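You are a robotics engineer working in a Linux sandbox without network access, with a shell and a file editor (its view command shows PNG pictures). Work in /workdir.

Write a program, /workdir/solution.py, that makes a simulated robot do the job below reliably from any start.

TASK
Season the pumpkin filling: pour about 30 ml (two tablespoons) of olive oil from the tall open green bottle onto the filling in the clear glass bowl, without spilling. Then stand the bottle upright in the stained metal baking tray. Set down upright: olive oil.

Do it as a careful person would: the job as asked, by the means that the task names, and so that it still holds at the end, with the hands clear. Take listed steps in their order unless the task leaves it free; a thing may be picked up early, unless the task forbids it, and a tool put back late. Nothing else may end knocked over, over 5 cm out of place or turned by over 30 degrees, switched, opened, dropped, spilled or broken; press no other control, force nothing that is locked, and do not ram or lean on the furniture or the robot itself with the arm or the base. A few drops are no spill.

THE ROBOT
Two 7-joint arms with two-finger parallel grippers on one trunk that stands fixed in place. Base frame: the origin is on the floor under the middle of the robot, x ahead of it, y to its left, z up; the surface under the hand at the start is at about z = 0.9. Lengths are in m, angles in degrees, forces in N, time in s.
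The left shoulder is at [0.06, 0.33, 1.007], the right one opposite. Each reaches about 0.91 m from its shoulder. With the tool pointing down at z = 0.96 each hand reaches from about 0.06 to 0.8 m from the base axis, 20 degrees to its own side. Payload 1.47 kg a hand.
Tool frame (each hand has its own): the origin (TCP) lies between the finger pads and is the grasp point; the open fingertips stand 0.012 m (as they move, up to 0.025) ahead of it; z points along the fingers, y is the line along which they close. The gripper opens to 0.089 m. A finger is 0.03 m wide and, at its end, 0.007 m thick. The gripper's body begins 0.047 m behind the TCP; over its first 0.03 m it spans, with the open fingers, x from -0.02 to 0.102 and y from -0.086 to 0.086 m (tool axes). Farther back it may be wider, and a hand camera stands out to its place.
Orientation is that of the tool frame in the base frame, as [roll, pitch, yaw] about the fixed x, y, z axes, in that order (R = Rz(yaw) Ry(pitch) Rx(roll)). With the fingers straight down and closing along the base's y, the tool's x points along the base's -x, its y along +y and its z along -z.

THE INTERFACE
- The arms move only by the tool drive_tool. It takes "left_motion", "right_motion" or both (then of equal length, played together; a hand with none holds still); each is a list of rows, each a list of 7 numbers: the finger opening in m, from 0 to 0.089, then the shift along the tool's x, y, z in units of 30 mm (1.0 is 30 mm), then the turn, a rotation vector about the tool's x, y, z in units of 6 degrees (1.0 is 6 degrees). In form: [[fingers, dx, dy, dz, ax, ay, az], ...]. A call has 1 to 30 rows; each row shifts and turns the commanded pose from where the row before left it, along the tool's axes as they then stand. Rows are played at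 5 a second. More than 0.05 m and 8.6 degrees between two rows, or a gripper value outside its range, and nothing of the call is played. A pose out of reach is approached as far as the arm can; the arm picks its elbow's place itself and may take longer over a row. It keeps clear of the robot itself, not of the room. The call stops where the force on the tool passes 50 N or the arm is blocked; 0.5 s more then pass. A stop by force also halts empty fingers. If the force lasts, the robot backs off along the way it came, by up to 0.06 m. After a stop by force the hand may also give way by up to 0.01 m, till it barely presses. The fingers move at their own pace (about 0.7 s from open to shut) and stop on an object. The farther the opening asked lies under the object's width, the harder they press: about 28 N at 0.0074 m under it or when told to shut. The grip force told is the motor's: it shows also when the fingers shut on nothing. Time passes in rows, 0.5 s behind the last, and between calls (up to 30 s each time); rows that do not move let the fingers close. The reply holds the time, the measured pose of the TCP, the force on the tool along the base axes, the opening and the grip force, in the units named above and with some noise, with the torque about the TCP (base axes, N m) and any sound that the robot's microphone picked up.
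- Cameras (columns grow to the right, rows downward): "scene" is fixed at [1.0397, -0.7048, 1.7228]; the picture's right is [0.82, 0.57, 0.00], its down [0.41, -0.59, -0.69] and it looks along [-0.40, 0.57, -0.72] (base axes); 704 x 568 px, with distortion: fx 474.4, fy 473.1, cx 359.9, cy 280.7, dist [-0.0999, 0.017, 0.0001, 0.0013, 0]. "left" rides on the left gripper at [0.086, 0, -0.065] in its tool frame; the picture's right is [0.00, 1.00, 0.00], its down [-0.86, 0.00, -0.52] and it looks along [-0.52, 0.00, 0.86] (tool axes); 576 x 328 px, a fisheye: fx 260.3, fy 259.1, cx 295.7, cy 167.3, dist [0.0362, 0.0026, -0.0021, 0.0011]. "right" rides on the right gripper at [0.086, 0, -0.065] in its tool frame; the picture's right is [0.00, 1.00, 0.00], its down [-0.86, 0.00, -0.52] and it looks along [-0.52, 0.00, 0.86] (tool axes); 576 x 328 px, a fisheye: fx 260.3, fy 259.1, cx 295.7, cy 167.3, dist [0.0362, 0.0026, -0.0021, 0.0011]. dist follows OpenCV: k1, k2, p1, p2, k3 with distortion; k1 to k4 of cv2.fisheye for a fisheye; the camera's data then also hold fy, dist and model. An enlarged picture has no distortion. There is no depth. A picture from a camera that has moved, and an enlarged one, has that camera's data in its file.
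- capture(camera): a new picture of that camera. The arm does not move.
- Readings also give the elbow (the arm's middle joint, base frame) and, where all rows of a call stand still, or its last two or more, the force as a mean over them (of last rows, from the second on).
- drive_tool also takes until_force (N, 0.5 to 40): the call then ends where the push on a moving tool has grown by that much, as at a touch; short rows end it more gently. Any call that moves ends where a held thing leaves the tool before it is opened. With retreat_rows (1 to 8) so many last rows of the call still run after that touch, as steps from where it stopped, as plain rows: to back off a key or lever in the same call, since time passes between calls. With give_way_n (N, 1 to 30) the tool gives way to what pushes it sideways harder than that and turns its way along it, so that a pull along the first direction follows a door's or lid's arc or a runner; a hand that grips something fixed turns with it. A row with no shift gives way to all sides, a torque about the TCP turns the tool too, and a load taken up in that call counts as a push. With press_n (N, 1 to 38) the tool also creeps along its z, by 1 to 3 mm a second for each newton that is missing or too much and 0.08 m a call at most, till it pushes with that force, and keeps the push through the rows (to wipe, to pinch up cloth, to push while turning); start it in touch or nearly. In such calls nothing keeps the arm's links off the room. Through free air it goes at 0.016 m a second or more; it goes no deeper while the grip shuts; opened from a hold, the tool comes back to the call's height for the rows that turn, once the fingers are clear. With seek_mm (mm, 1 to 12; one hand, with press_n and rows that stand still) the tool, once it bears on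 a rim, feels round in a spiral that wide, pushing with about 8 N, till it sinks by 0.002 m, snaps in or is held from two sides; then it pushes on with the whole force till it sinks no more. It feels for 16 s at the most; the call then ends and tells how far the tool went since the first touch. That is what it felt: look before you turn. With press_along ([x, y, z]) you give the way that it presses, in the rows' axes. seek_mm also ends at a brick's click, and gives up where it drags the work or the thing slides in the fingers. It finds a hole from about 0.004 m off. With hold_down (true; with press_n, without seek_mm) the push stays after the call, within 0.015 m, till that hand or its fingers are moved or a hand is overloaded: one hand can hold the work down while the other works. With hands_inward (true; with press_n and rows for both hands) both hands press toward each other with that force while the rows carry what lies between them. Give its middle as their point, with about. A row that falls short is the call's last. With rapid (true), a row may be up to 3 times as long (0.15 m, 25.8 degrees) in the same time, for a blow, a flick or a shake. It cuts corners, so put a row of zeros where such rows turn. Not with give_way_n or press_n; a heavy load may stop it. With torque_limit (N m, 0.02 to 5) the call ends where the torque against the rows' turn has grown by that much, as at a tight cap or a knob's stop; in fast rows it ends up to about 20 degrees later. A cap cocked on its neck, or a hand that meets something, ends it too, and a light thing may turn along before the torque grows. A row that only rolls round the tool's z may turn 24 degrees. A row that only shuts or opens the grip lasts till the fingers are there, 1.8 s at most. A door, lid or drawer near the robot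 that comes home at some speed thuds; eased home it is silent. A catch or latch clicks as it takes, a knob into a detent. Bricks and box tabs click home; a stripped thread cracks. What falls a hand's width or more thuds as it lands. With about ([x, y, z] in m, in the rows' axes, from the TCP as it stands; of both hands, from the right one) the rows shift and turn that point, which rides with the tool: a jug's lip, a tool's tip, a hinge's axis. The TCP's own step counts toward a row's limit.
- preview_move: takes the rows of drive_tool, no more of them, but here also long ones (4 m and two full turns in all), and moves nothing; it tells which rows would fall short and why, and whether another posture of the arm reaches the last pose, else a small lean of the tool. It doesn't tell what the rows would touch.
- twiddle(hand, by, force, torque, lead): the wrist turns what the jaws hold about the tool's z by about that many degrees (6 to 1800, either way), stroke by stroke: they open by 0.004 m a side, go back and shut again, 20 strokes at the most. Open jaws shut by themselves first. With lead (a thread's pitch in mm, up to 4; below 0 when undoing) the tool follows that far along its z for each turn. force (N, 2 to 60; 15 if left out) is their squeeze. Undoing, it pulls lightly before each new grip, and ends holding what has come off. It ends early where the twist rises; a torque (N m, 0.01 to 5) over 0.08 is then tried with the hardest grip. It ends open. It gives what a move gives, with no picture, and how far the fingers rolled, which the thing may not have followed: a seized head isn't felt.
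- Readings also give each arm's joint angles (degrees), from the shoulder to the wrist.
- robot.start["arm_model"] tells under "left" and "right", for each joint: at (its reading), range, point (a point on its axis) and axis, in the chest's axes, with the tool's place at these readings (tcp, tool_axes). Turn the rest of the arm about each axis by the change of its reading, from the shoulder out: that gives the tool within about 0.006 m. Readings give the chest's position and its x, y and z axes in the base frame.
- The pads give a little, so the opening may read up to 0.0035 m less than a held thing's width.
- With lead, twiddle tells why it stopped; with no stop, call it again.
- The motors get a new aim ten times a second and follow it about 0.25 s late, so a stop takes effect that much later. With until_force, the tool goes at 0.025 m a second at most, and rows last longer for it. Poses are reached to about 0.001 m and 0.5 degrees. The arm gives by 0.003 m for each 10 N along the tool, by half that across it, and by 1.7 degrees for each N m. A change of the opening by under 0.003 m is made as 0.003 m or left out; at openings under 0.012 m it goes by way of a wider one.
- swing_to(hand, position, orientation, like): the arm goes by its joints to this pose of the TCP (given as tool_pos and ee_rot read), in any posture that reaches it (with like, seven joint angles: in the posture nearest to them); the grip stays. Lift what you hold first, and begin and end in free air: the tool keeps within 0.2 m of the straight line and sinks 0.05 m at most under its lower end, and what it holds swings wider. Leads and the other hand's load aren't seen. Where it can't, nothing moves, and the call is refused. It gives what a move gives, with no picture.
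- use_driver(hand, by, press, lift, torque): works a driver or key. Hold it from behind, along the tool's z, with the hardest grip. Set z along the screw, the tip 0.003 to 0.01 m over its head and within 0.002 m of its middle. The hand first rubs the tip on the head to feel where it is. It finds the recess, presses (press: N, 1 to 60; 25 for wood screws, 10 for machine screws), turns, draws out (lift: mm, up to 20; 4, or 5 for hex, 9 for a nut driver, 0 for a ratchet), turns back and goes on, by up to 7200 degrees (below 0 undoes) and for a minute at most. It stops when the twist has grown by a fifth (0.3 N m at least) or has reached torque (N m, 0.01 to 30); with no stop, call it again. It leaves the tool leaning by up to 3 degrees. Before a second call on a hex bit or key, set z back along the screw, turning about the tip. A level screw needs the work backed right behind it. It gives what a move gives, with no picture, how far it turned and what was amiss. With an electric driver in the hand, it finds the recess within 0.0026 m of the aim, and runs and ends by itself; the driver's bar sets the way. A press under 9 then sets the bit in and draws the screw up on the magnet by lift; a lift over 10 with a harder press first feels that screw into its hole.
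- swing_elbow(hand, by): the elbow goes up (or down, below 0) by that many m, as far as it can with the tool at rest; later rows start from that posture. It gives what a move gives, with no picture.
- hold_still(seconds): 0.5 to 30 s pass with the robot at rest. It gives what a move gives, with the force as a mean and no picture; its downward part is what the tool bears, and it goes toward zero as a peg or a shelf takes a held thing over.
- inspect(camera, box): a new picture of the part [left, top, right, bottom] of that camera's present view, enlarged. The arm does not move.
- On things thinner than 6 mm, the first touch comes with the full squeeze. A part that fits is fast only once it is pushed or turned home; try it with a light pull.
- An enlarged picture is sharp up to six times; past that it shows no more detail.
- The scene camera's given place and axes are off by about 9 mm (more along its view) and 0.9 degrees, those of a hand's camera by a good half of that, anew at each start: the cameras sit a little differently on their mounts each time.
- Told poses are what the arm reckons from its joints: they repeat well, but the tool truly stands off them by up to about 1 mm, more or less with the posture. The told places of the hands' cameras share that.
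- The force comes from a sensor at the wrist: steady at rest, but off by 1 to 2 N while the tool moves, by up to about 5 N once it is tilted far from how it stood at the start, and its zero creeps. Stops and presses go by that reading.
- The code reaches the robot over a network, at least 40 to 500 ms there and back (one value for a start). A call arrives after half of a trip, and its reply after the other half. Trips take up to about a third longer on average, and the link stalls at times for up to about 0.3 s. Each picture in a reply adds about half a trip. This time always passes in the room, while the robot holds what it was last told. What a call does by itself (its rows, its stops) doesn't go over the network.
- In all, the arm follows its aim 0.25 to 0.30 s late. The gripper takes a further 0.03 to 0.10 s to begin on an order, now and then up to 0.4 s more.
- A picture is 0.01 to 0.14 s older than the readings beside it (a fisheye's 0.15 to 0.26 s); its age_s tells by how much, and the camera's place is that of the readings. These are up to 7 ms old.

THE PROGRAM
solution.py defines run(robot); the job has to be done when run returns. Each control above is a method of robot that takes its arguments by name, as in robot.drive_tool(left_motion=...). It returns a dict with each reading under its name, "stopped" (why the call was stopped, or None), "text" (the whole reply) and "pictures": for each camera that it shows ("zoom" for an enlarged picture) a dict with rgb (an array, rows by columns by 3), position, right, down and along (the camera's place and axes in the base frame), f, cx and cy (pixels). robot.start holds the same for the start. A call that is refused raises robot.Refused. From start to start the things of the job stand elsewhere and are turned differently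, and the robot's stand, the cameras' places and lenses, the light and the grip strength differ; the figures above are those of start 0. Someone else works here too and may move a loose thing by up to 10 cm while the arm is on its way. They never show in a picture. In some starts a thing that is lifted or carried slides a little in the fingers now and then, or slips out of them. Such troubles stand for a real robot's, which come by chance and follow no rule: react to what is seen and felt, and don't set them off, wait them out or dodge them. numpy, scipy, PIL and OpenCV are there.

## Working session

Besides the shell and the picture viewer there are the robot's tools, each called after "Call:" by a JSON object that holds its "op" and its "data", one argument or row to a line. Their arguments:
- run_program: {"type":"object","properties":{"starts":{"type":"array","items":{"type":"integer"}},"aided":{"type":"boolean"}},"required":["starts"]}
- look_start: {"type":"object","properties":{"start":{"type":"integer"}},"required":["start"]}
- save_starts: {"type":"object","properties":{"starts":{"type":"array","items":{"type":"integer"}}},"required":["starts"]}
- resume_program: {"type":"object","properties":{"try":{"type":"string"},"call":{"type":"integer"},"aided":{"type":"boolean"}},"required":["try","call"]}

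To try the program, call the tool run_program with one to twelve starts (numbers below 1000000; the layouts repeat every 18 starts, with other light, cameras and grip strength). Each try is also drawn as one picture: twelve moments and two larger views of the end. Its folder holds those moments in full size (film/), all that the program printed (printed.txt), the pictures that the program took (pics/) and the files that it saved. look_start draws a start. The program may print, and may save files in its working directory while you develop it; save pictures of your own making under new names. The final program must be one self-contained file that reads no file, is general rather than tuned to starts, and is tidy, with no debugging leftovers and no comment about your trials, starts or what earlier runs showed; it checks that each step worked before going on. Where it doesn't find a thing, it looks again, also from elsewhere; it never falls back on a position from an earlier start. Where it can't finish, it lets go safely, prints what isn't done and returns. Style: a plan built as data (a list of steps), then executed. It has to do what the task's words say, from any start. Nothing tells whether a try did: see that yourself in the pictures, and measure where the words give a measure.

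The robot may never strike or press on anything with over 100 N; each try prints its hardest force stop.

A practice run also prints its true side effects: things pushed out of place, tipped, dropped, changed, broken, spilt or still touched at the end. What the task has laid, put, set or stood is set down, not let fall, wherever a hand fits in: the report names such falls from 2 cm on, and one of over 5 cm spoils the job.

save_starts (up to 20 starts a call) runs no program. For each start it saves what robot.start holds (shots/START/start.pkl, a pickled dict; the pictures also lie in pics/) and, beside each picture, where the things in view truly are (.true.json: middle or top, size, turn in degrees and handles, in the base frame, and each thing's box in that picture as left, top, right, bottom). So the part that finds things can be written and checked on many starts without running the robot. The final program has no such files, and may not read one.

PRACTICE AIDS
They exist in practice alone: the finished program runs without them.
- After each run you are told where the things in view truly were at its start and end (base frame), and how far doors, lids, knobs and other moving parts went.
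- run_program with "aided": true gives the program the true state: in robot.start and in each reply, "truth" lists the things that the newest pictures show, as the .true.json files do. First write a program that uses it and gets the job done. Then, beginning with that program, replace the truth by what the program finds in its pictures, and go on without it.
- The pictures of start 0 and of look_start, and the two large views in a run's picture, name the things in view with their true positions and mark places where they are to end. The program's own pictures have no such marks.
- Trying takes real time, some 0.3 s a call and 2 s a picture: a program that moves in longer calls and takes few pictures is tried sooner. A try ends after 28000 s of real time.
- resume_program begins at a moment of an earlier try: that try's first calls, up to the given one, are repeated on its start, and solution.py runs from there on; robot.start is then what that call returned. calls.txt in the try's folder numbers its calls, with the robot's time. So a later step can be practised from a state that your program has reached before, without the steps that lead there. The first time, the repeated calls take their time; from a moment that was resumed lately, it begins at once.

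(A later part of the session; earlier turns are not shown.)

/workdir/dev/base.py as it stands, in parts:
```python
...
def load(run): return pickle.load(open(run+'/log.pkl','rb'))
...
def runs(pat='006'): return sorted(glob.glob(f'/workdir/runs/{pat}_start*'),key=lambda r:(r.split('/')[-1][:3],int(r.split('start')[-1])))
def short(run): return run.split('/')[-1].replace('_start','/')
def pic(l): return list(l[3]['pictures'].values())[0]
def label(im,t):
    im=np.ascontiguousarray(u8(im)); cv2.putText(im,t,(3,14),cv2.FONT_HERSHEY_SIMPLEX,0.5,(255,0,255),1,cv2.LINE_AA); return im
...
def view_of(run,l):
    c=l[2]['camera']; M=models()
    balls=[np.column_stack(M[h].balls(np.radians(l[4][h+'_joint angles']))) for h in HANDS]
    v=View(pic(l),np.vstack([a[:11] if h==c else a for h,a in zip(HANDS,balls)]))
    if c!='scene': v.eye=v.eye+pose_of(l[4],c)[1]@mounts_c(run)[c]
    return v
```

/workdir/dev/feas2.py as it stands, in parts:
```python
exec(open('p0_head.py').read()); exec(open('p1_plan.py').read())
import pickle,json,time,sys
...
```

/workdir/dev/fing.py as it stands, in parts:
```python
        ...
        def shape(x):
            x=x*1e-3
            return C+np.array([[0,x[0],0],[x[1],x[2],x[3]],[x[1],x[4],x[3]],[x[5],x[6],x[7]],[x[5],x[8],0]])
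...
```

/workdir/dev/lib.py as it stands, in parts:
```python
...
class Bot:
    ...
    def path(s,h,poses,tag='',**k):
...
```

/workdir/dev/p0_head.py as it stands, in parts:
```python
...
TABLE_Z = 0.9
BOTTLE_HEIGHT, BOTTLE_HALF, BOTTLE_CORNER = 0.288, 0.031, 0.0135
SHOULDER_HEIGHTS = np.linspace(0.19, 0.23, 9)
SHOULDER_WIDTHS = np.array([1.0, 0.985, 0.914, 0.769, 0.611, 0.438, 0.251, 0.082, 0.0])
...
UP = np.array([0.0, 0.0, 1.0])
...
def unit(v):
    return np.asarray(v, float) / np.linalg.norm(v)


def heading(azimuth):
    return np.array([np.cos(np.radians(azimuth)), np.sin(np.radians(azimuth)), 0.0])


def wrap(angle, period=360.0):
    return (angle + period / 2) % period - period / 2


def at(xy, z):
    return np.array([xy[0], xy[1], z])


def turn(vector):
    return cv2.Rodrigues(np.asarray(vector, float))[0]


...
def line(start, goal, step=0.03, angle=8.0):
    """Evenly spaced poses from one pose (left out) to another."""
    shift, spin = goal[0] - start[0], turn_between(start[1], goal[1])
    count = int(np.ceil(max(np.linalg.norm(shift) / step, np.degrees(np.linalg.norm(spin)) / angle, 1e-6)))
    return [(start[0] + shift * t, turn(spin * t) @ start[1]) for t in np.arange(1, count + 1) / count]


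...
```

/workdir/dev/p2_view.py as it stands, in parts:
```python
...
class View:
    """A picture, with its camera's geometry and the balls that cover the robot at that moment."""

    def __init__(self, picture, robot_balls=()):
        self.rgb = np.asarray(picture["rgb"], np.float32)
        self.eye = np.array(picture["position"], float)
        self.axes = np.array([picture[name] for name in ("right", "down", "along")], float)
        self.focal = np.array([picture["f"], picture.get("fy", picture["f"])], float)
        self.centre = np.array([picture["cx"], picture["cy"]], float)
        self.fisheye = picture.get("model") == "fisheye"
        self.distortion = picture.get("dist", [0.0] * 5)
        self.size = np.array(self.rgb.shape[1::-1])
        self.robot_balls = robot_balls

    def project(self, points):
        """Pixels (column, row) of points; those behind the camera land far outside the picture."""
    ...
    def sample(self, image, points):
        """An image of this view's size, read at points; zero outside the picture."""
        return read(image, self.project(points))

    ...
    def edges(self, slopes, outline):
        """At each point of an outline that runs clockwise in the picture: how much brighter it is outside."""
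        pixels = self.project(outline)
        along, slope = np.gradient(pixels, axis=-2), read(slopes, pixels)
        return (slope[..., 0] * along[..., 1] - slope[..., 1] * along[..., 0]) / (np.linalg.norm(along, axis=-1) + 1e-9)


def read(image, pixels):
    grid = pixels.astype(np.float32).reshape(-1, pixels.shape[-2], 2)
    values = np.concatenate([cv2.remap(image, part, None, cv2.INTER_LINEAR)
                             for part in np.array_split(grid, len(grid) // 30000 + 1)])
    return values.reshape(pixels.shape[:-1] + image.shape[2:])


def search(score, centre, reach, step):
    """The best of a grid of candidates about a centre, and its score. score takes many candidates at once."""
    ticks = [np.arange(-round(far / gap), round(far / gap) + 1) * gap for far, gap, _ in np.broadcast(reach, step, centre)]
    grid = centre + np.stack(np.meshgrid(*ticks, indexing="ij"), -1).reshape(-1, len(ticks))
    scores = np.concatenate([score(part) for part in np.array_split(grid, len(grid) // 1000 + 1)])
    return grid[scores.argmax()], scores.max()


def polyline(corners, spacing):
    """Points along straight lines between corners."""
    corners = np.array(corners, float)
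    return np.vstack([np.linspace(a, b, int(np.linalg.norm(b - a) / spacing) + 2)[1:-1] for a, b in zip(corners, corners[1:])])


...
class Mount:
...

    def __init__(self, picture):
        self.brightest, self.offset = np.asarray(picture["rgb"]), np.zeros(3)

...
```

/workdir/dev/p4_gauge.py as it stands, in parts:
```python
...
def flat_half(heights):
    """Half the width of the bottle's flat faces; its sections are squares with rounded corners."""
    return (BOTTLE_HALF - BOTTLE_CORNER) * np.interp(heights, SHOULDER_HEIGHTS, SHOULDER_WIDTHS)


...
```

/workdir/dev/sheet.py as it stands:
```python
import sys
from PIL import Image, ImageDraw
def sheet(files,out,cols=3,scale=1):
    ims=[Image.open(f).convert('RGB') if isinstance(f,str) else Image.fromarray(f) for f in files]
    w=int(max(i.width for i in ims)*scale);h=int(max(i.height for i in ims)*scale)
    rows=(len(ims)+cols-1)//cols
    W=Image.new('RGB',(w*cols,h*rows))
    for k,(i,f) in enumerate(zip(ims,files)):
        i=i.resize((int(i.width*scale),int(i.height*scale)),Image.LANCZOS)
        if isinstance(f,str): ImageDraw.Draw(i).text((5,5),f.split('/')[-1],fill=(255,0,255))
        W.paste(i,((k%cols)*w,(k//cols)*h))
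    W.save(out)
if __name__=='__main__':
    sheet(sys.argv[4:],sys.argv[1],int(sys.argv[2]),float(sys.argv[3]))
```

View /tmp/a.png

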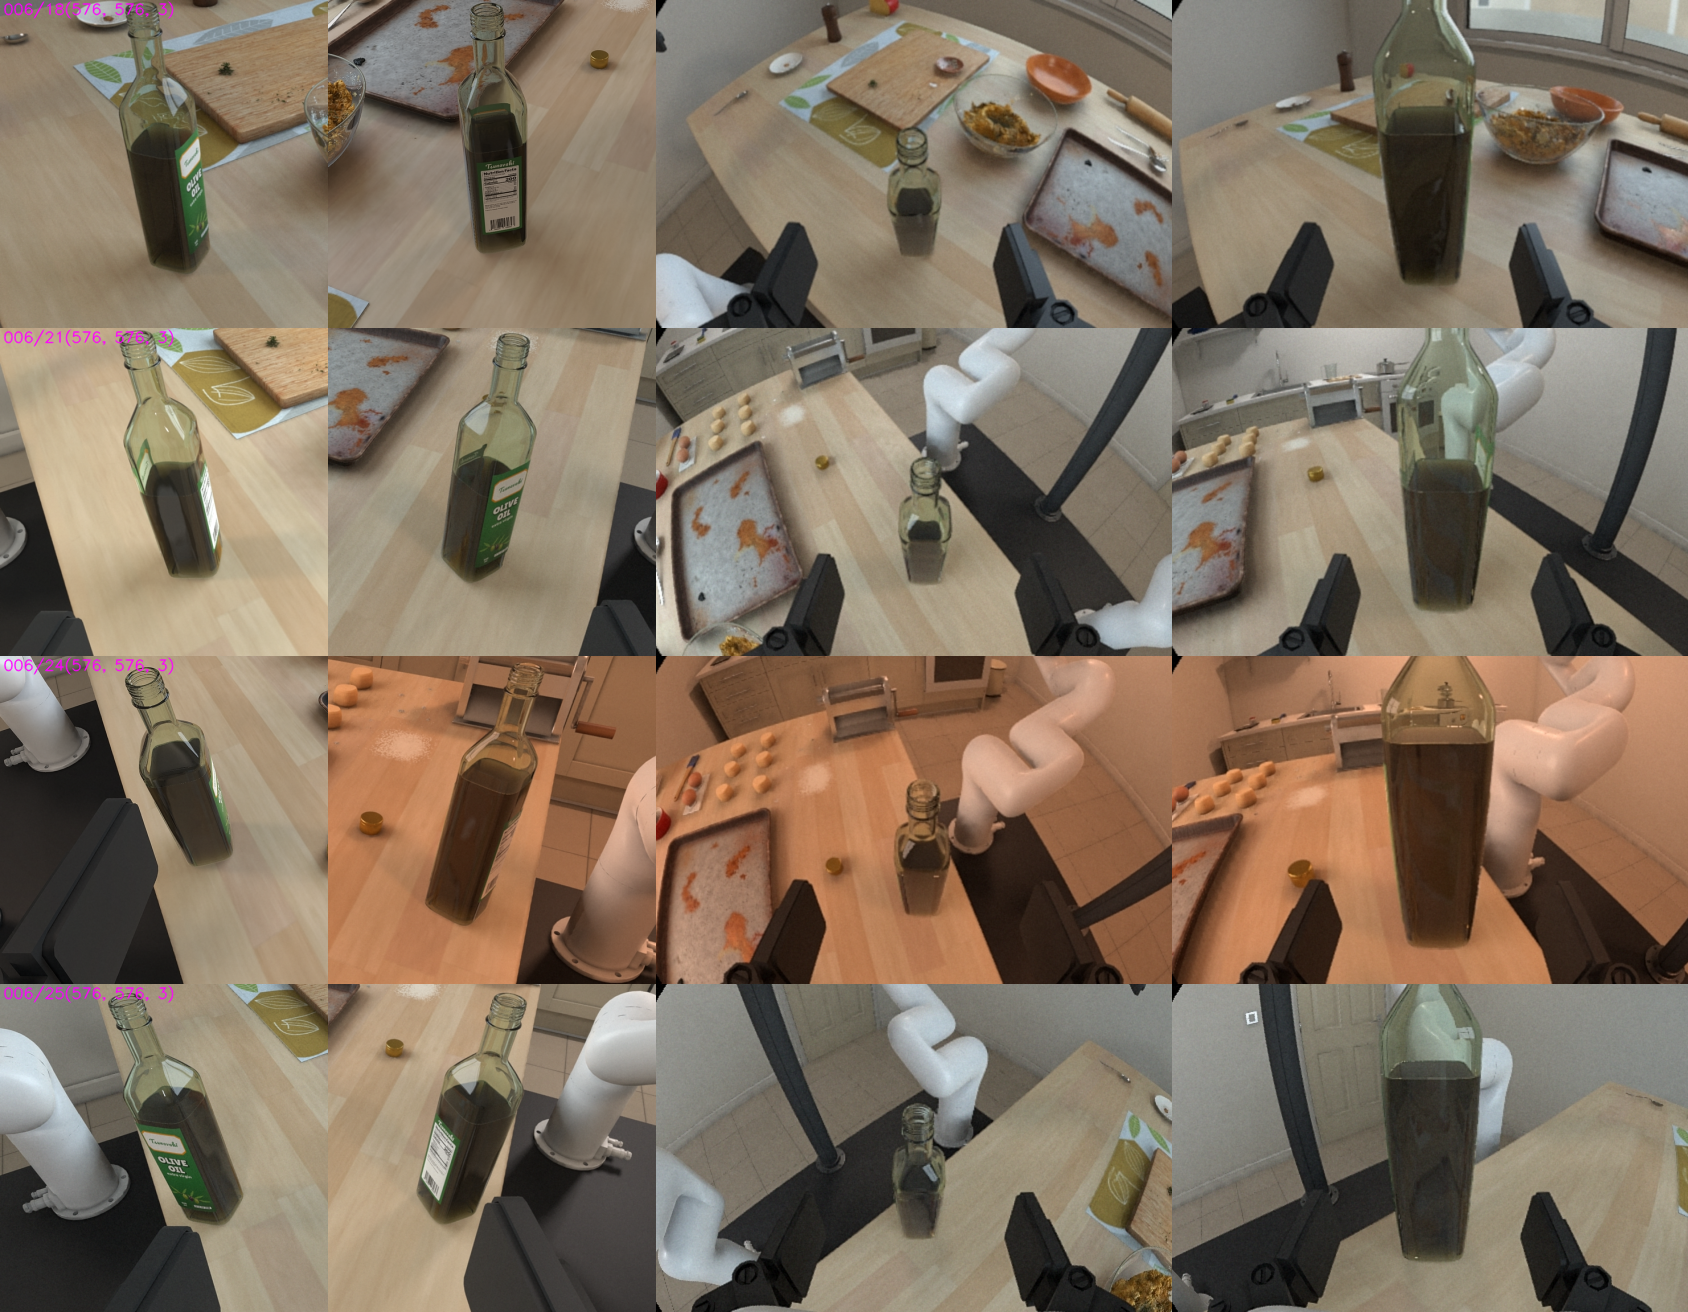

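```bash
cd /workdir/dev; cp p4_gauge.py old_p4.txt; cat > p3_see.py <<'E'


# ---------------------------------------------------------------- finding things

GRID = 0.005
PLACES = np.stack(np.meshgrid(np.arange(0.1, 1.1, GRID), np.arange(-0.7, 0.55, GRID), indexing="ij"), -1)
QUARTER = [(BOTTLE_HALF - BOTTLE_CORNER + BOTTLE_CORNER * np.cos(angle), BOTTLE_HALF - BOTTLE_CORNER + BOTTLE_CORNER * np.sin(angle))
           for angle in np.radians([15, 45, 75])] + [(x, BOTTLE_HALF) for x in (0.013, 0.0045, -0.0045, -0.013)]
FOOT = np.vstack([np.column_stack([QUARTER, [0.003] * len(QUARTER)]) @ turn(UP * k * np.pi / 2).T for k in range(4)])


@dataclass(frozen=True)
class Bottle:
    """Where the bottle stands, and the way that one of its two clear faces looks."""
    xy: np.ndarray
    yaw: float


def flat_half(heights):
    """Half the width of the bottle's flat faces; its sections are squares with rounded corners."""
    return (BOTTLE_HALF - BOTTLE_CORNER) * np.interp(heights, SHOULDER_HEIGHTS, SHOULDER_WIDTHS)


def bottle_sides(eyes, upward):
    """The bottle's left and right edge at some heights, as seen from eyes; all in the bottle's own frame."""
    heights, side = np.stack([upward, upward[::-1]]), np.array([[-1.0], [1.0]])
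    flat, taper = flat_half(heights), (flat_half(heights + 0.001) - flat_half(heights - 0.001)) / 0.002
    x, y, z = eyes.T[:, :, None, None]
    normal = np.arctan2(y, x) + side * 1.2
    for _ in range(2):
        sign_x, sign_y = np.sign(np.cos(normal)), np.sign(np.sin(normal))
        to_x, to_y = x - sign_x * flat, y - sign_y * flat
        graze = BOTTLE_CORNER + taper * (z - heights) * (sign_x * np.cos(normal) + sign_y * np.sin(normal))
        normal = np.arctan2(to_y, to_x) + side * np.arccos(np.clip(graze / np.hypot(to_x, to_y), -1, 1))
    return np.stack([sign_x * flat + BOTTLE_CORNER * np.cos(normal), sign_y * flat + BOTTLE_CORNER * np.sin(normal),
                     np.broadcast_to(heights, normal.shape)], -1)


def evidence(edges, against):
    """How surely edges are there (0 to 1); those that are darker outside count for the share against."""
    strength = np.tanh(edges / 0.1)
    return np.maximum(strength, -against * strength)


def bottle_scorer(view, near, blur):
    """A function that tells how well the outline of bottles at rows of (x, y, yaw) shows in a view."""
    slopes = view.slopes(max(0.9, blur * view.focal[0] / np.linalg.norm(at(near, TABLE_Z + 0.1) - view.eye)))
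    upward = np.arange(0.01, 0.28, max(0.006, 4 * blur))

    def score(rows):
        axes = Rotation.from_euler("z", rows[:, 2], degrees=True).as_matrix()
        bottoms = np.column_stack([rows[:, :2], np.full(len(rows), TABLE_Z)])
        eyes = np.einsum("ni,nij->nj", view.eye - bottoms, axes)
        sides = bottoms[:, None, None] + bottle_sides(eyes, upward) @ axes.transpose(0, 2, 1)[:, None]
        foot = bottoms[:, None] + FOOT[::-1] @ axes.transpose(0, 2, 1)
        facing = np.einsum("ni,ki->nk", eyes[:, :2], FOOT[::-1, :2]) > 0.2 * BOTTLE_HALF * np.hypot(*eyes.T[:2])[:, None]
        under = (evidence(view.edges(slopes, foot), 0.0) * facing).sum(1) / np.maximum(facing.sum(1), 1)
        return 0.7 * evidence(view.edges(slopes, sides), 0.4).mean((1, 2)) + 0.3 * under

    return score
E
cat > t8.py <<'E'
exec(open('base.py').read())
def truth_b(l):
    t=l[5]['olive oil bottle']; return np.r_[t['centre'][:2],t['yaw']]
if not os.path.exists('views.pkl'):
    S=[]
    for r in runs('006'):
        for i,l in enumerate(load(r)):
            if l[0] in('capture','inspect') and l[1] and l[1][-1] in('look_over_table','line_up','carry_to_bowl','carry_to_tray'):
                v=view_of(r,l); p=dict(pic(l)); p['position']=v.eye
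                S.append(dict(run=short(r),i=i,kind=l[0],cam=l[2]['camera'],tag=l[1][-1],pic=p,T=l[5]))
    pickle.dump(S,open('views.pkl','wb'))
S=pickle.load(open('views.pkl','rb'))
if __name__=='__main__':
  last=None; t0=time.time()
  for s in S:
    if s['tag'] not in('look_over_table','line_up'): continue
    v=View(s['pic']); t=s['T']['olive oil bottle']; t=np.r_[t['centre'][:2],t['yaw']]
    b,sc=search(bottle_scorer(v,t[:2],0.002),t,(0.024,0.024,42),(0.003,0.003,7))
    b,sc=search(bottle_scorer(v,t[:2],0.0007),b,(0.004,0.004,10),(0.001,0.001,2))
    if s['run']!=last: print('\n',s['run'][4:],end=' ')
    last=s['run']; e=b-t; print(f"{s['kind'][0]}{s['cam'][0]}:{e[0]*1000:.0f},{e[1]*1000:.0f},{wrap(e[2],90):.0f}({sc:.2f})",end=' ')
  print(time.time()-t0)
E
sed -i '/^def flat_half/,/^$/d' p4_gauge.py; python t8.py
```

```text
 18 cs:6,-23,-4(0.74) cr:4,14,0(0.75) cl:0,0,-3(0.77) ir:2,6,6(0.68) il:-2,-1,-9(0.60) cr:4,4,-2(0.70) cr:6,4,-3(0.67) 
 19 cs:-18,1,0(0.82) cr:7,6,-6(0.66) cl:9,-9,2(0.68) ir:4,0,-5(0.68) il:6,-7,4(0.62) cr:7,-1,-9(0.64) cr:3,0,-4(0.64) 
 20 cs:-7,8,-1(0.63) cr:-3,5,0(0.80) cl:4,-9,-7(0.83) ir:-3,0,-2(0.66) il:3,-5,-3(0.67) cr:-3,6,-4(0.64) cr:-1,3,-8(0.68) cr:-4,2,6(0.70) cr:-5,2,8(0.70) cr:-4,3,4(0.72) cr:-2,3,-6(0.69) 
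 21 cs:-2,-23,-6(0.76) cr:3,6,4(0.74) cl:2,-10,-1(0.82) ir:3,1,4(0.59) il:0,-5,0(0.76) cl:-4,-7,4(0.68) cl:-3,-4,2(0.67) 
 23 cs:-5,-6,-24(0.54) cr:2,11,0(0.79) cl:7,-8,-10(0.72) ir:0,5,0(0.66) il:3,-4,-7(0.66) cr:2,5,-5(0.71) cr:0,10,17(0.63) 
 24 cs:12,-10,-4(0.72) cr:-2,10,10(0.73) cl:-2,-1,7(0.73) ir:1,6,3(0.57) il:-3,5,7(0.58) cl:0,-3,-2(0.68) cl:-3,-3,-7(0.66) 
 25 cs:-6,6,5(0.73) cr:1,8,9(0.79) cl:-1,-1,-4(0.71) ir:1,5,10(0.70) il:-1,-2,-16(0.67) cr:-4,3,-9(0.55) cr:-2,2,-2(0.63) 
 26 cs:-9,24,2(0.79) cr:3,6,-3(0.75) cl:6,-8,-9(0.70) ir:5,7,-2(0.51) il:4,-6,-9(0.63) cl:7,-1,5(0.59) cl:6,-4,-6(0.62) 
 28 cs:6,12,12(0.65) cr:7,6,-2(0.70) cl:11,-19,7(0.77) ir:3,-1,-5(0.60) il:8,-16,8(0.62) cl:-1,-8,-2(0.66) cl:-2,-4,-4(0.67) 
 29 cs:-7,-17,6(0.57) cr:1,16,-10(0.66) cl:5,-7,-24(0.66) ir:2,16,-12(0.54) il:4,-3,-6(0.56) cl:-5,-4,-3(0.50) cl:-2,-2,3(0.52) 
 30 cs:8,1,-2(0.80) cr:2,9,0(0.80) cl:4,0,-2(0.66) ir:2,3,0(0.64) il:1,3,8(0.59) cr:1,8,8(0.67) cr:5,4,-8(0.65) 6.604219675064087
```

```bash
cd /workdir/dev; cat > v6.py <<'E'
exec(open('t8.py').read().replace("if __name__=='__main__':","if 0:"))
out=[]
for s in S:
    if not (s['kind']=='inspect' or s['tag']=='line_up') or s['run'][4:] not in ('18','21','23','29'): continue
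    v=View(s['pic']); t=s['T']['olive oil bottle']; t=np.r_[t['centre'][:2],t['yaw']]
    A=turn(UP*np.radians(t[2])); b=at(t,0.9); e=(v.eye-b)@A
    P=np.vstack([bottle_sides(e[None],np.arange(0.01,0.28,0.006)).reshape(-1,3),FOOT[FOOT[:,:2]@e[:2]>0]])@A.T+b
    c=v.project(b+0.02*UP); h=v.focal[0]*0.065/np.linalg.norm(b-v.eye); k=210/h
    M=np.array([[k,0,210-k*c[0]],[0,k,210-k*c[1]]]); im=cv2.warpAffine(v.rgb,M,(420,400),flags=cv2.INTER_CUBIC); im=u8(255*(im.clip(0)/np.percentile(im,97))**0.7)
    for p in v.project(P): cv2.circle(im,tuple(np.round(M@np.r_[p,1]).astype(int).tolist()),1,(255,0,0),-1)
    out.append(im[60:])
sheet(out,'/tmp/a.png',4,0.9)
E
python v6.py
```

```text
(no output)
```

View /tmp/a.png

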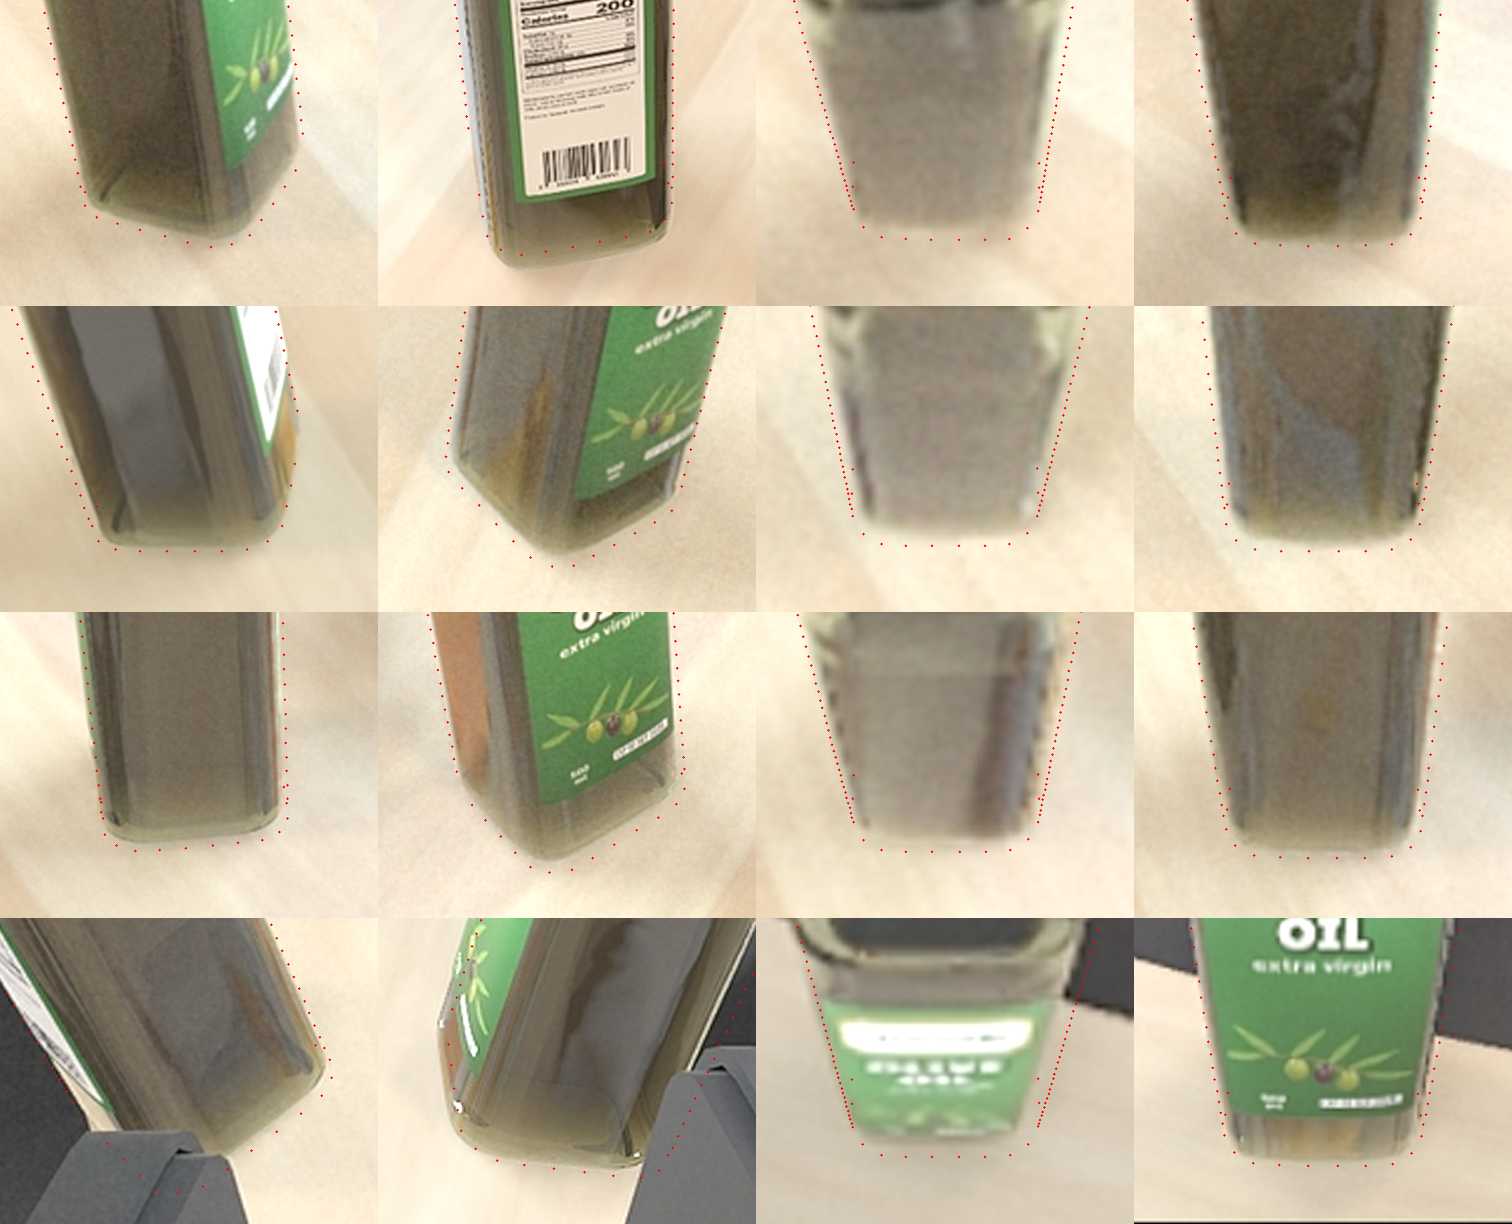

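```bash
cd /workdir/dev; cat > t9.py <<'E'
exec(open('t8.py').read().replace("if __name__=='__main__':","if 0:"))
import multiprocessing as mp
V=[s for s in S if s['kind']=='inspect' or s['tag']=='line_up']
V=[s for i,s in enumerate(V) if not(s['run'][4:]=='20' and s['i']>20)]
def job(p):
    global BOTTLE_HALF,BOTTLE_CORNER,FOOT
    BOTTLE_HALF,BOTTLE_CORNER,z,ins=p; a=BOTTLE_HALF-BOTTLE_CORNER; r=BOTTLE_CORNER-ins
    Q=[(a+r*np.cos(t),a+r*np.sin(t)) for t in np.radians([15,45,75])]+[(x*a,a+r) for x in (.75,.25,-.25,-.75)]
    FOOT=np.vstack([np.column_stack([Q,[z]*7])@turn(UP*k*np.pi/2).T for k in range(4)]); R=[]
    for s in V:
        v=View(s['pic']); t=s['T']['olive oil bottle']; t=np.r_[t['centre'][:2],t['yaw']]
        b,sc=search(bottle_scorer(v,t[:2],0.0015),t,(0.014,0.014,28),(0.002,0.002,7))
        b,sc=search(bottle_scorer(v,t[:2],0.0007),b,(0.003,0.003,8),(0.001,0.001,2))
        R.append([sc,(b-t)[:2]@unit(t[:2]-v.eye[:2])*1000,wrap(b[2]-t[2],90),0 if s['kind']=='inspect' else 1 if v.eye[2]>1.2 else 2])
    R=np.array(R)
    return p,[f'sc {R[m,0].mean():.2f} d {R[m,1].mean():.1f}±{R[m,1].std():.1f} yaw {np.sqrt((R[m,2]**2).mean()):.1f}/{np.abs(R[m,2]).max():.0f}' for m in (R[:,3]==k for k in range(3))]
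if __name__=='__main__':
    with mp.Pool(2) as P:
        for r in P.imap(job,eval(sys.argv[1])): print(*r,flush=True)
E
OMP_NUM_THREADS=1 python t9.py "list(itertools.product((0.029,0.03,0.031),(0.009,0.012,0.015),(0.003,),(0.001,0.003)))"
```

```text
(0.029, 0.009, 0.003, 0.001) ['sc 0.63 d 1.0±5.1 yaw 5.2/14', 'sc 0.63 d 2.7±1.4 yaw 9.1/19', 'sc 0.62 d -0.2±0.9 yaw 1.9/5']
(0.029, 0.009, 0.003, 0.003) ['sc 0.62 d -2.1±4.5 yaw 6.0/18', 'sc 0.61 d 0.7±1.3 yaw 11.1/19', 'sc 0.59 d -2.0±1.0 yaw 2.2/4']
(0.029, 0.012, 0.003, 0.001) ['sc 0.63 d -0.3±4.7 yaw 5.8/15', 'sc 0.64 d 1.2±1.6 yaw 6.4/16', 'sc 0.61 d -0.9±1.1 yaw 9.9/19']
(0.029, 0.012, 0.003, 0.003) ['sc 0.62 d -3.5±4.3 yaw 3.9/11', 'sc 0.62 d -0.2±1.5 yaw 7.9/16', 'sc 0.59 d -2.9±1.0 yaw 5.0/15']
(0.029, 0.015, 0.003, 0.001) ['sc 0.59 d -0.9±4.8 yaw 6.4/19', 'sc 0.63 d 0.7±1.6 yaw 7.4/21', 'sc 0.60 d -1.6±1.9 yaw 12.6/29']
(0.029, 0.015, 0.003, 0.003) ['sc 0.58 d -2.7±4.8 yaw 7.8/19', 'sc 0.61 d -1.3±2.0 yaw 6.2/13', 'sc 0.58 d -3.5±1.1 yaw 5.7/17']
(0.03, 0.009, 0.003, 0.001) ['sc 0.61 d 5.0±4.8 yaw 9.3/18', 'sc 0.63 d 4.8±1.3 yaw 11.8/18', 'sc 0.62 d 3.1±1.3 yaw 7.5/11']
(0.03, 0.009, 0.003, 0.003) ['sc 0.60 d 2.6±5.5 yaw 10.0/20', 'sc 0.60 d 3.6±1.5 yaw 13.3/18', 'sc 0.58 d 1.6±1.4 yaw 7.7/11']
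(0.03, 0.012, 0.003, 0.001) ['sc 0.65 d 2.0±4.9 yaw 4.6/17', 'sc 0.64 d 3.5±1.9 yaw 8.8/16', 'sc 0.64 d 1.0±1.0 yaw 2.5/6']
(0.03, 0.012, 0.003, 0.003) ['sc 0.64 d -0.3±5.2 yaw 6.2/16', 'sc 0.62 d 1.9±1.3 yaw 8.6/16', 'sc 0.60 d -0.3±1.6 yaw 7.4/15']
(0.03, 0.015, 0.003, 0.001) ['sc 0.63 d 0.5±4.9 yaw 4.9/16', 'sc 0.67 d 2.4±1.5 yaw 1.7/3', 'sc 0.65 d 0.1±1.0 yaw 3.2/8']
(0.03, 0.015, 0.003, 0.003) ['sc 0.62 d -1.8±4.7 yaw 4.1/10', 'sc 0.64 d 1.2±1.5 yaw 2.4/5', 'sc 0.62 d -1.6±0.9 yaw 2.1/4']
(0.031, 0.009, 0.003, 0.001) ['sc 0.57 d 7.6±5.3 yaw 13.4/25', 'sc 0.60 d 8.0±2.1 yaw 11.7/16', 'sc 0.62 d 8.2±1.2 yaw 8.2/14']
(0.031, 0.009, 0.003, 0.003) ['sc 0.57 d 4.9±4.9 yaw 14.1/25', 'sc 0.58 d 7.0±1.8 yaw 12.0/16', 'sc 0.57 d 6.6±1.3 yaw 9.0/14']
(0.031, 0.012, 0.003, 0.001) ['sc 0.60 d 5.1±5.4 yaw 9.6/18', 'sc 0.63 d 5.9±1.4 yaw 9.5/14', 'sc 0.62 d 5.8±1.4 yaw 8.9/16']
(0.031, 0.012, 0.003, 0.003) ['sc 0.60 d 2.8±5.7 yaw 10.7/18', 'sc 0.60 d 5.0±1.5 yaw 11.4/14', 'sc 0.58 d 3.9±1.1 yaw 10.4/14']
(0.031, 0.015, 0.003, 0.001) ['sc 0.62 d 2.6±5.3 yaw 5.3/15', 'sc 0.64 d 4.9±1.4 yaw 4.0/9', 'sc 0.64 d 2.6±0.8 yaw 4.4/9']
(0.031, 0.015, 0.003, 0.003) ['sc 0.62 d 0.6±5.2 yaw 5.6/13', 'sc 0.62 d 3.2±2.2 yaw 3.6/10', 'sc 0.59 d 2.3±1.9 yaw 5.9/11']
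```

```bash
cd /workdir/dev; python - <<'E'
import re
s=open('p0_head.py').read()
s=s.replace("0.288, 0.031, 0.0135","0.288, 0.0302, 0.0143")
open('p0_head.py','w').write(s)
E
cat > p3_see.py <<'E'


# ---------------------------------------------------------------- finding things

GRID = 0.005
PLACES = np.stack(np.meshgrid(np.arange(0.1, 1.1, GRID), np.arange(-0.7, 0.55, GRID), indexing="ij"), -1)
YAWS = np.arange(0.0, 90.0, 3.0)
FOOT = rounded_square(BOTTLE_HALF - 0.0015, BOTTLE_CORNER - 0.0015, 0.008) + 0.003 * UP


@dataclass(frozen=True)
class Bottle:
    """Where the bottle stands, the way one of its clear faces looks, and how well each of YAWS has fitted."""
    xy: np.ndarray
    yaw: float = 0.0
    fits: np.ndarray = 0.0


def flat_half(heights):
    """Half the width of the bottle's flat faces; its sections are squares with rounded corners."""
    return (BOTTLE_HALF - BOTTLE_CORNER) * np.interp(heights, SHOULDER_HEIGHTS, SHOULDER_WIDTHS)


def bottle_sides(eyes, upward):
    """The bottle's left and right edge at some heights, as seen from eyes; all in the bottle's own frame."""
    heights, side = np.stack([upward, upward[::-1]]), np.array([[-1.0], [1.0]])
    flat, taper = flat_half(heights), (flat_half(heights + 0.001) - flat_half(heights - 0.001)) / 0.002
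    x, y, z = eyes.T[:, :, None, None]
    normal = np.arctan2(y, x) + side * 1.2
    for _ in range(2):
        sign_x, sign_y = np.sign(np.cos(normal)), np.sign(np.sin(normal))
        to_x, to_y = x - sign_x * flat, y - sign_y * flat
        graze = BOTTLE_CORNER + taper * (z - heights) * (sign_x * np.cos(normal) + sign_y * np.sin(normal))
        normal = np.arctan2(to_y, to_x) + side * np.arccos(np.clip(graze / np.hypot(to_x, to_y), -1, 1))
    return np.stack([sign_x * flat + BOTTLE_CORNER * np.cos(normal), sign_y * flat + BOTTLE_CORNER * np.sin(normal),
                     np.broadcast_to(heights, normal.shape)], -1)


def bottle_scorer(view, near, blur):
    """A function that tells how well a view shows the outline of bottles at rows of (x, y, yaw)."""
    slopes = view.slopes(max(0.9, blur * view.focal[0] / np.linalg.norm(at(near, TABLE_Z + 0.1) - view.eye)))
    upward = np.arange(0.01, 0.28, max(0.006, 4 * blur))

    def score(rows):
        axes = Rotation.from_euler("z", rows[:, 2], degrees=True).as_matrix().transpose(0, 2, 1)
        bottoms = np.column_stack([rows[:, :2], np.full(len(rows), TABLE_Z)])
        eyes = np.einsum("nij,nj->ni", axes, view.eye - bottoms)
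        sides = evidence(view.edges(slopes, bottoms[:, None, None] + bottle_sides(eyes, upward) @ axes[:, None]), 0.4)
        foot = evidence(view.edges(slopes, bottoms[:, None] + FOOT @ axes), 0.0)
        facing = eyes[:, :2] @ FOOT[:, :2].T > 0.2 * BOTTLE_HALF * np.linalg.norm(eyes[:, :2], axis=1, keepdims=True)
        return 0.7 * sides.mean((1, 2)) + 0.3 * (foot * facing).sum(1) / np.maximum(facing.sum(1), 1)

    return score


def bottle_chart(view, places):
    """How well a view shows a bottle at each of some places, whichever way it is turned."""
    xy = places.reshape(-1, 2)
    yaws = np.degrees(np.arctan2(*(view.eye[:2] - xy).T[::-1])) + 15
    score = bottle_scorer(view, xy.mean(0), 0.003)
    return in_batches(score, np.column_stack([xy, yaws])).reshape(places.shape[:2])


def agreed_place(views, charts):
    """The index of the place that the views' charts agree on, allowing for the cameras' errors, and its score."""
    total = 0.0
    for view, chart in zip(views, charts):
        allowance = 5 if view.fisheye else 9
        total = total + 0.8 * cv2.dilate(chart, np.ones((allowance, allowance))) + 0.2 * chart
    return np.unravel_index(total.argmax(), total.shape), total.max() / len(views)


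def spot_bottle(views):
    """Roughly where on the table the bottle stands, or None."""
    places = PLACES[:160, 30:220]
    index, score = agreed_place(views, [bottle_chart(view, places) for view in views])
    DEBUG.append(score)
    return Bottle(places[index]) if score > 0.4 else None


def fit_bottle(views, known, reach):
    """The bottle as near views show it, within reach of where it was known to be; or None."""
    fitted = []
    for view in views:
        offsets = grid(np.zeros(2), reach, 0.004)
        chart = bottle_chart(view, known.xy + offsets[None])[0] + 0.05 * (np.linalg.norm(offsets, axis=1) < 0.02)
        rough = known.xy + offsets[chart.argmax()]
        rough, _ = search(bottle_scorer(view, rough, 0.0015), [*rough, 0.0], (0.01, 0.01, 40), (0.002, 0.002, 10))
        score = bottle_scorer(view, rough[:2], 0.0007)
        fitted.append([search(score, [*rough[:2], yaw], (0.004, 0.004, 0), 0.001) for yaw in YAWS])
    scores = np.array([[score for _, score in row] for row in fitted])
    fits = known.fits + scores.sum(0)
    best = gaussian_filter1d(fits, 1.0, mode="wrap").argmax()
    DEBUG.append(scores[:, best])
    sure = [row[best][0][:2] for row in fitted if row[best][1] > 0.4]
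    return Bottle(np.mean(sure, axis=0), known.yaw + wrap(YAWS[best] - known.yaw, 90), fits) if sure else None


def face_clear_side(views, bottle):
    """The bottle with its yaw on a clear face: print shows as changes of brightness from line to line."""
    patch = grid(np.array([0.09, 0.0]), (0.05, 0.014), 0.001).reshape(101, -1, 2)
    printed = 0.0
    for view, quarter in itertools.product(views, range(4)):
        normal = heading(bottle.yaw + 90 * quarter)
        face = at(bottle.xy, TABLE_Z) + BOTTLE_HALF * normal + patch @ [UP, np.cross(UP, normal)]
        facing = normal @ unit(at(view.eye - face.mean((0, 1)), 0))
        brightness = cv2.GaussianBlur(np.log(view.sample(view.rgb, face).sum(2) + 30), (0, 0), 1.0)
        lines = np.percentile(np.abs(brightness[3:] - brightness[:-3]), 80)
        if facing > 0.3: DEBUG.append((quarter, round(facing, 2), round(float(lines), 2)))
        printed += max(facing - 0.3, 0) * np.tanh(np.log(lines / 0.1 + 1e-6)) * (-1) ** quarter
    return replace(bottle, yaw=bottle.yaw + 90 * (printed > 0))
DEBUG=[]
E
python - <<'E'
s=open('/workdir/dev/p2_view.py').read()
a=s.index('def search('); b=s.index('def polyline')
s=s[:a]+'''def evidence(edges, against):
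    """How surely edges are there (0 to 1); those that are darker outside count for the share against."""
    strength = np.tanh(edges / 0.1)
    return np.maximum(strength, -against * strength)


def grid(centre, reach, step):
    """Rows of evenly spaced values about a centre."""
    ticks = [middle + gap * np.arange(-round(far / gap), round(far / gap) + 1)
             for middle, far, gap in np.broadcast(centre, reach, step)]
    return np.stack(np.meshgrid(*ticks, indexing="ij"), -1).reshape(-1, len(ticks))


def in_batches(score, rows):
    return np.concatenate([score(part) for part in np.array_split(rows, len(rows) // 1000 + 1)])


def search(score, centre, reach, step):
    """The best of a grid of candidates about a centre, and its score. score takes many candidates at once."""
    candidates = grid(centre, reach, step)
    scores = in_batches(score, candidates)
    return candidates[scores.argmax()], scores.max()


def rounded_square(half, corner, spacing):
    """Points round a level square with rounded corners, clockwise from above and from the middle of its +x side."""
    arc = [half - corner + corner * heading(-angle) * [1, -1, 0] for angle in np.linspace(0, 90, 30)]
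    quarter = np.array([[half, 0, 0], *arc, [0, half, 0]]) * [1, -1, 0]
    way = np.concatenate([[0], np.cumsum(np.linalg.norm(np.diff(quarter, axis=0), axis=1))])
    count = round(way[-1] / spacing)
    points = np.column_stack([np.interp((np.arange(count) + 0.5) * way[-1] / count, way, axis) for axis in quarter.T])
    return np.vstack([points @ turn(UP * np.pi / 2 * quarters) for quarters in range(4)])


'''+s[b:]
s=s.replace("heading(-angle) * [1, -1, 0]","heading(angle)")
s=s.replace("def __init__(self, picture, robot_balls=()):","def __init__(self, picture):").replace("        self.robot_balls = robot_balls\n","").replace("A picture, with its camera's geometry and the balls that cover the robot at that moment.","A picture, with its camera's geometry.")
open('/workdir/dev/p2_view.py','w').write(s)
s=open('/workdir/dev/base.py').read()
a=s.index("    balls=[np"); b=s.index("    if c!='scene': v.eye")
s=s[:a]+"    v=View(pic(l))\n"+s[b:]
open('/workdir/dev/base.py','w').write(s)
E
cat > t10.py <<'E'
exec(open('t8.py').read().replace("if __name__=='__main__':","if 0:"))
for run in sorted({s['run'] for s in S}):
    ss=[s for s in S if s['run']==run]; t=ss[0]['T']['olive oil bottle']; t=np.r_[t['centre'][:2],t['yaw']]
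    def err(b): return None if b is None else f'{(b.xy-t[:2])[0]*1000:.0f},{(b.xy-t[:2])[1]*1000:.0f},{wrap(b.yaw-t[2],180):.0f}'
    t0=time.time(); DEBUG.clear()
    b=spot_bottle([View(s['pic']) for s in ss[:3]]); o=[err(b),round(DEBUG[-1],2)]; t1=time.time()
    Z=[View(s['pic']) for s in ss[3:5]]; b=fit_bottle(Z,b,0.03); o+=[DEBUG[-1].round(2)]; DEBUG.clear(); b=face_clear_side(Z,b); o+=[err(b),list(DEBUG)]
    for s in ss[5:7]:
        b=fit_bottle([View(s['pic'])],b,0.12); o+=[err(b),DEBUG[-1].round(2)]
    print(run,*o,round(t1-t0,1),round(time.time()-t1,1))
E
python t10.py | sed 's/np.float64//g'
```

```text
006/18 1,0,-38 0.72 [0.69 0.64] -2,3,-5 [(2, (0.77), 0.03), (3, (0.58), 0.22), (1, (1.0), 0.31)] 2,3,-2 [0.71] 1,-0,-2 [0.68] 1.4 0.6
006/19 3,0,-6 0.66 [0.67 0.63] 3,-3,-3 [(2, (0.47), 0.07), (3, (0.84), 0.22), (1, (0.85), 0.31), (2, (0.44), 0.01)] 3,0,-3 [0.62] 0,0,-3 [0.65] 1.2 0.5
006/20 -4,4,75 0.73 [0.69 0.68] 0,-2,0 [(3, (0.93), 0.03), (1, (0.98), 0.04)] -2,1,0 [0.69] -1,-2,0 [0.68] 1.1 0.5
006/21 0,-9,-58 0.67 [0.62 0.7 ] 1,-1,-1 [(0, (0.33), 0.13), (3, (0.91), 0.03), (1, (0.71), 0.03), (2, (0.63), 0.28)] -2,-3,-1 [0.72] -2,-1,-1 [0.67] 1.1 0.6
006/23 -1,3,-66 0.7 [0.69 0.64] 2,2,0 [(3, (1.0), 0.01), (1, (0.42), 0.02), (2, (0.86), 0.32)] 1,3,0 [0.72] -0,1,0 [0.65] 1.3 0.6
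006/24 -1,1,-72 0.7 [0.61 0.68] -1,5,0 [(3, (0.95), 0.01), (1, (0.94), 0.03)] 1,0,0 [0.7] 0,1,0 [0.68] 1.2 0.5
006/25 -2,5,43 0.71 [0.68 0.75] -0,3,-2 [(0, (0.69), 0.03), (3, (0.66), 0.34), (1, (0.68), 0.19), (2, (0.65), 0.04)] -1,-0,-2 [0.57] 1,1,-2 [0.62] 1.2 0.6
006/26 5,4,-66 0.7 [0.63 0.64] 2,-1,-3 [(3, (1.0), 0.01), (1, (0.46), 0.04), (2, (0.84), 0.24)] 3,0,-3 [0.58] 1,-1,-3 [0.59] 1.3 0.6
006/28 4,1,-74 0.73 [0.56 0.64] 7,-2,1 [(2, (0.3), 0.1), (3, (0.91), 0.02), (1, (0.77), 0.01), (2, (0.58), 0.26)] 1,-5,1 [0.7] 1,-1,1 [0.69] 1.3 0.5
006/29 5,-6,72 0.58 [0.49 0.52] 4,6,-6 [(3, (0.99), 0.02), (1, (0.95), 0.03)] -1,-2,-6 [0.52] 1,0,-3 [0.53] 1.2 0.5
006/30 2,6,-76 0.74 [0.68 0.62] 1,5,-1 [(3, (1.0), 0.01), (1, (0.71), 0.03), (2, (0.61), 0.22)] 2,4,-1 [0.71] 3,-0,-1 [0.67] 1.2 0.5
```

```bash
cd /workdir/dev; cat > v7.py <<'E'
exec(open('t8.py').read().replace("if __name__=='__main__':","if 0:"))
out=[]
for run in sys.argv[1:]:
    ss=[s for s in S if s['run'][4:]==run and s['kind']=='capture' and s['tag']!='line_up']
    for s in ss[:3]+ss[3:5]+ss[-2:]:
        v=View(s['pic']); im=v.sample(v.rgb,np.dstack([PLACES,np.full(PLACES.shape[:2],0.94)]))[::-1,::-1]
        out.append(label(im,run+' '+s['cam']+' '+s['tag'][-4:]))
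sheet(out,'/tmp/a.png',7,1)
E
python v7.py 18 20 21 24 26 28 29
```

```text
(no output)
```

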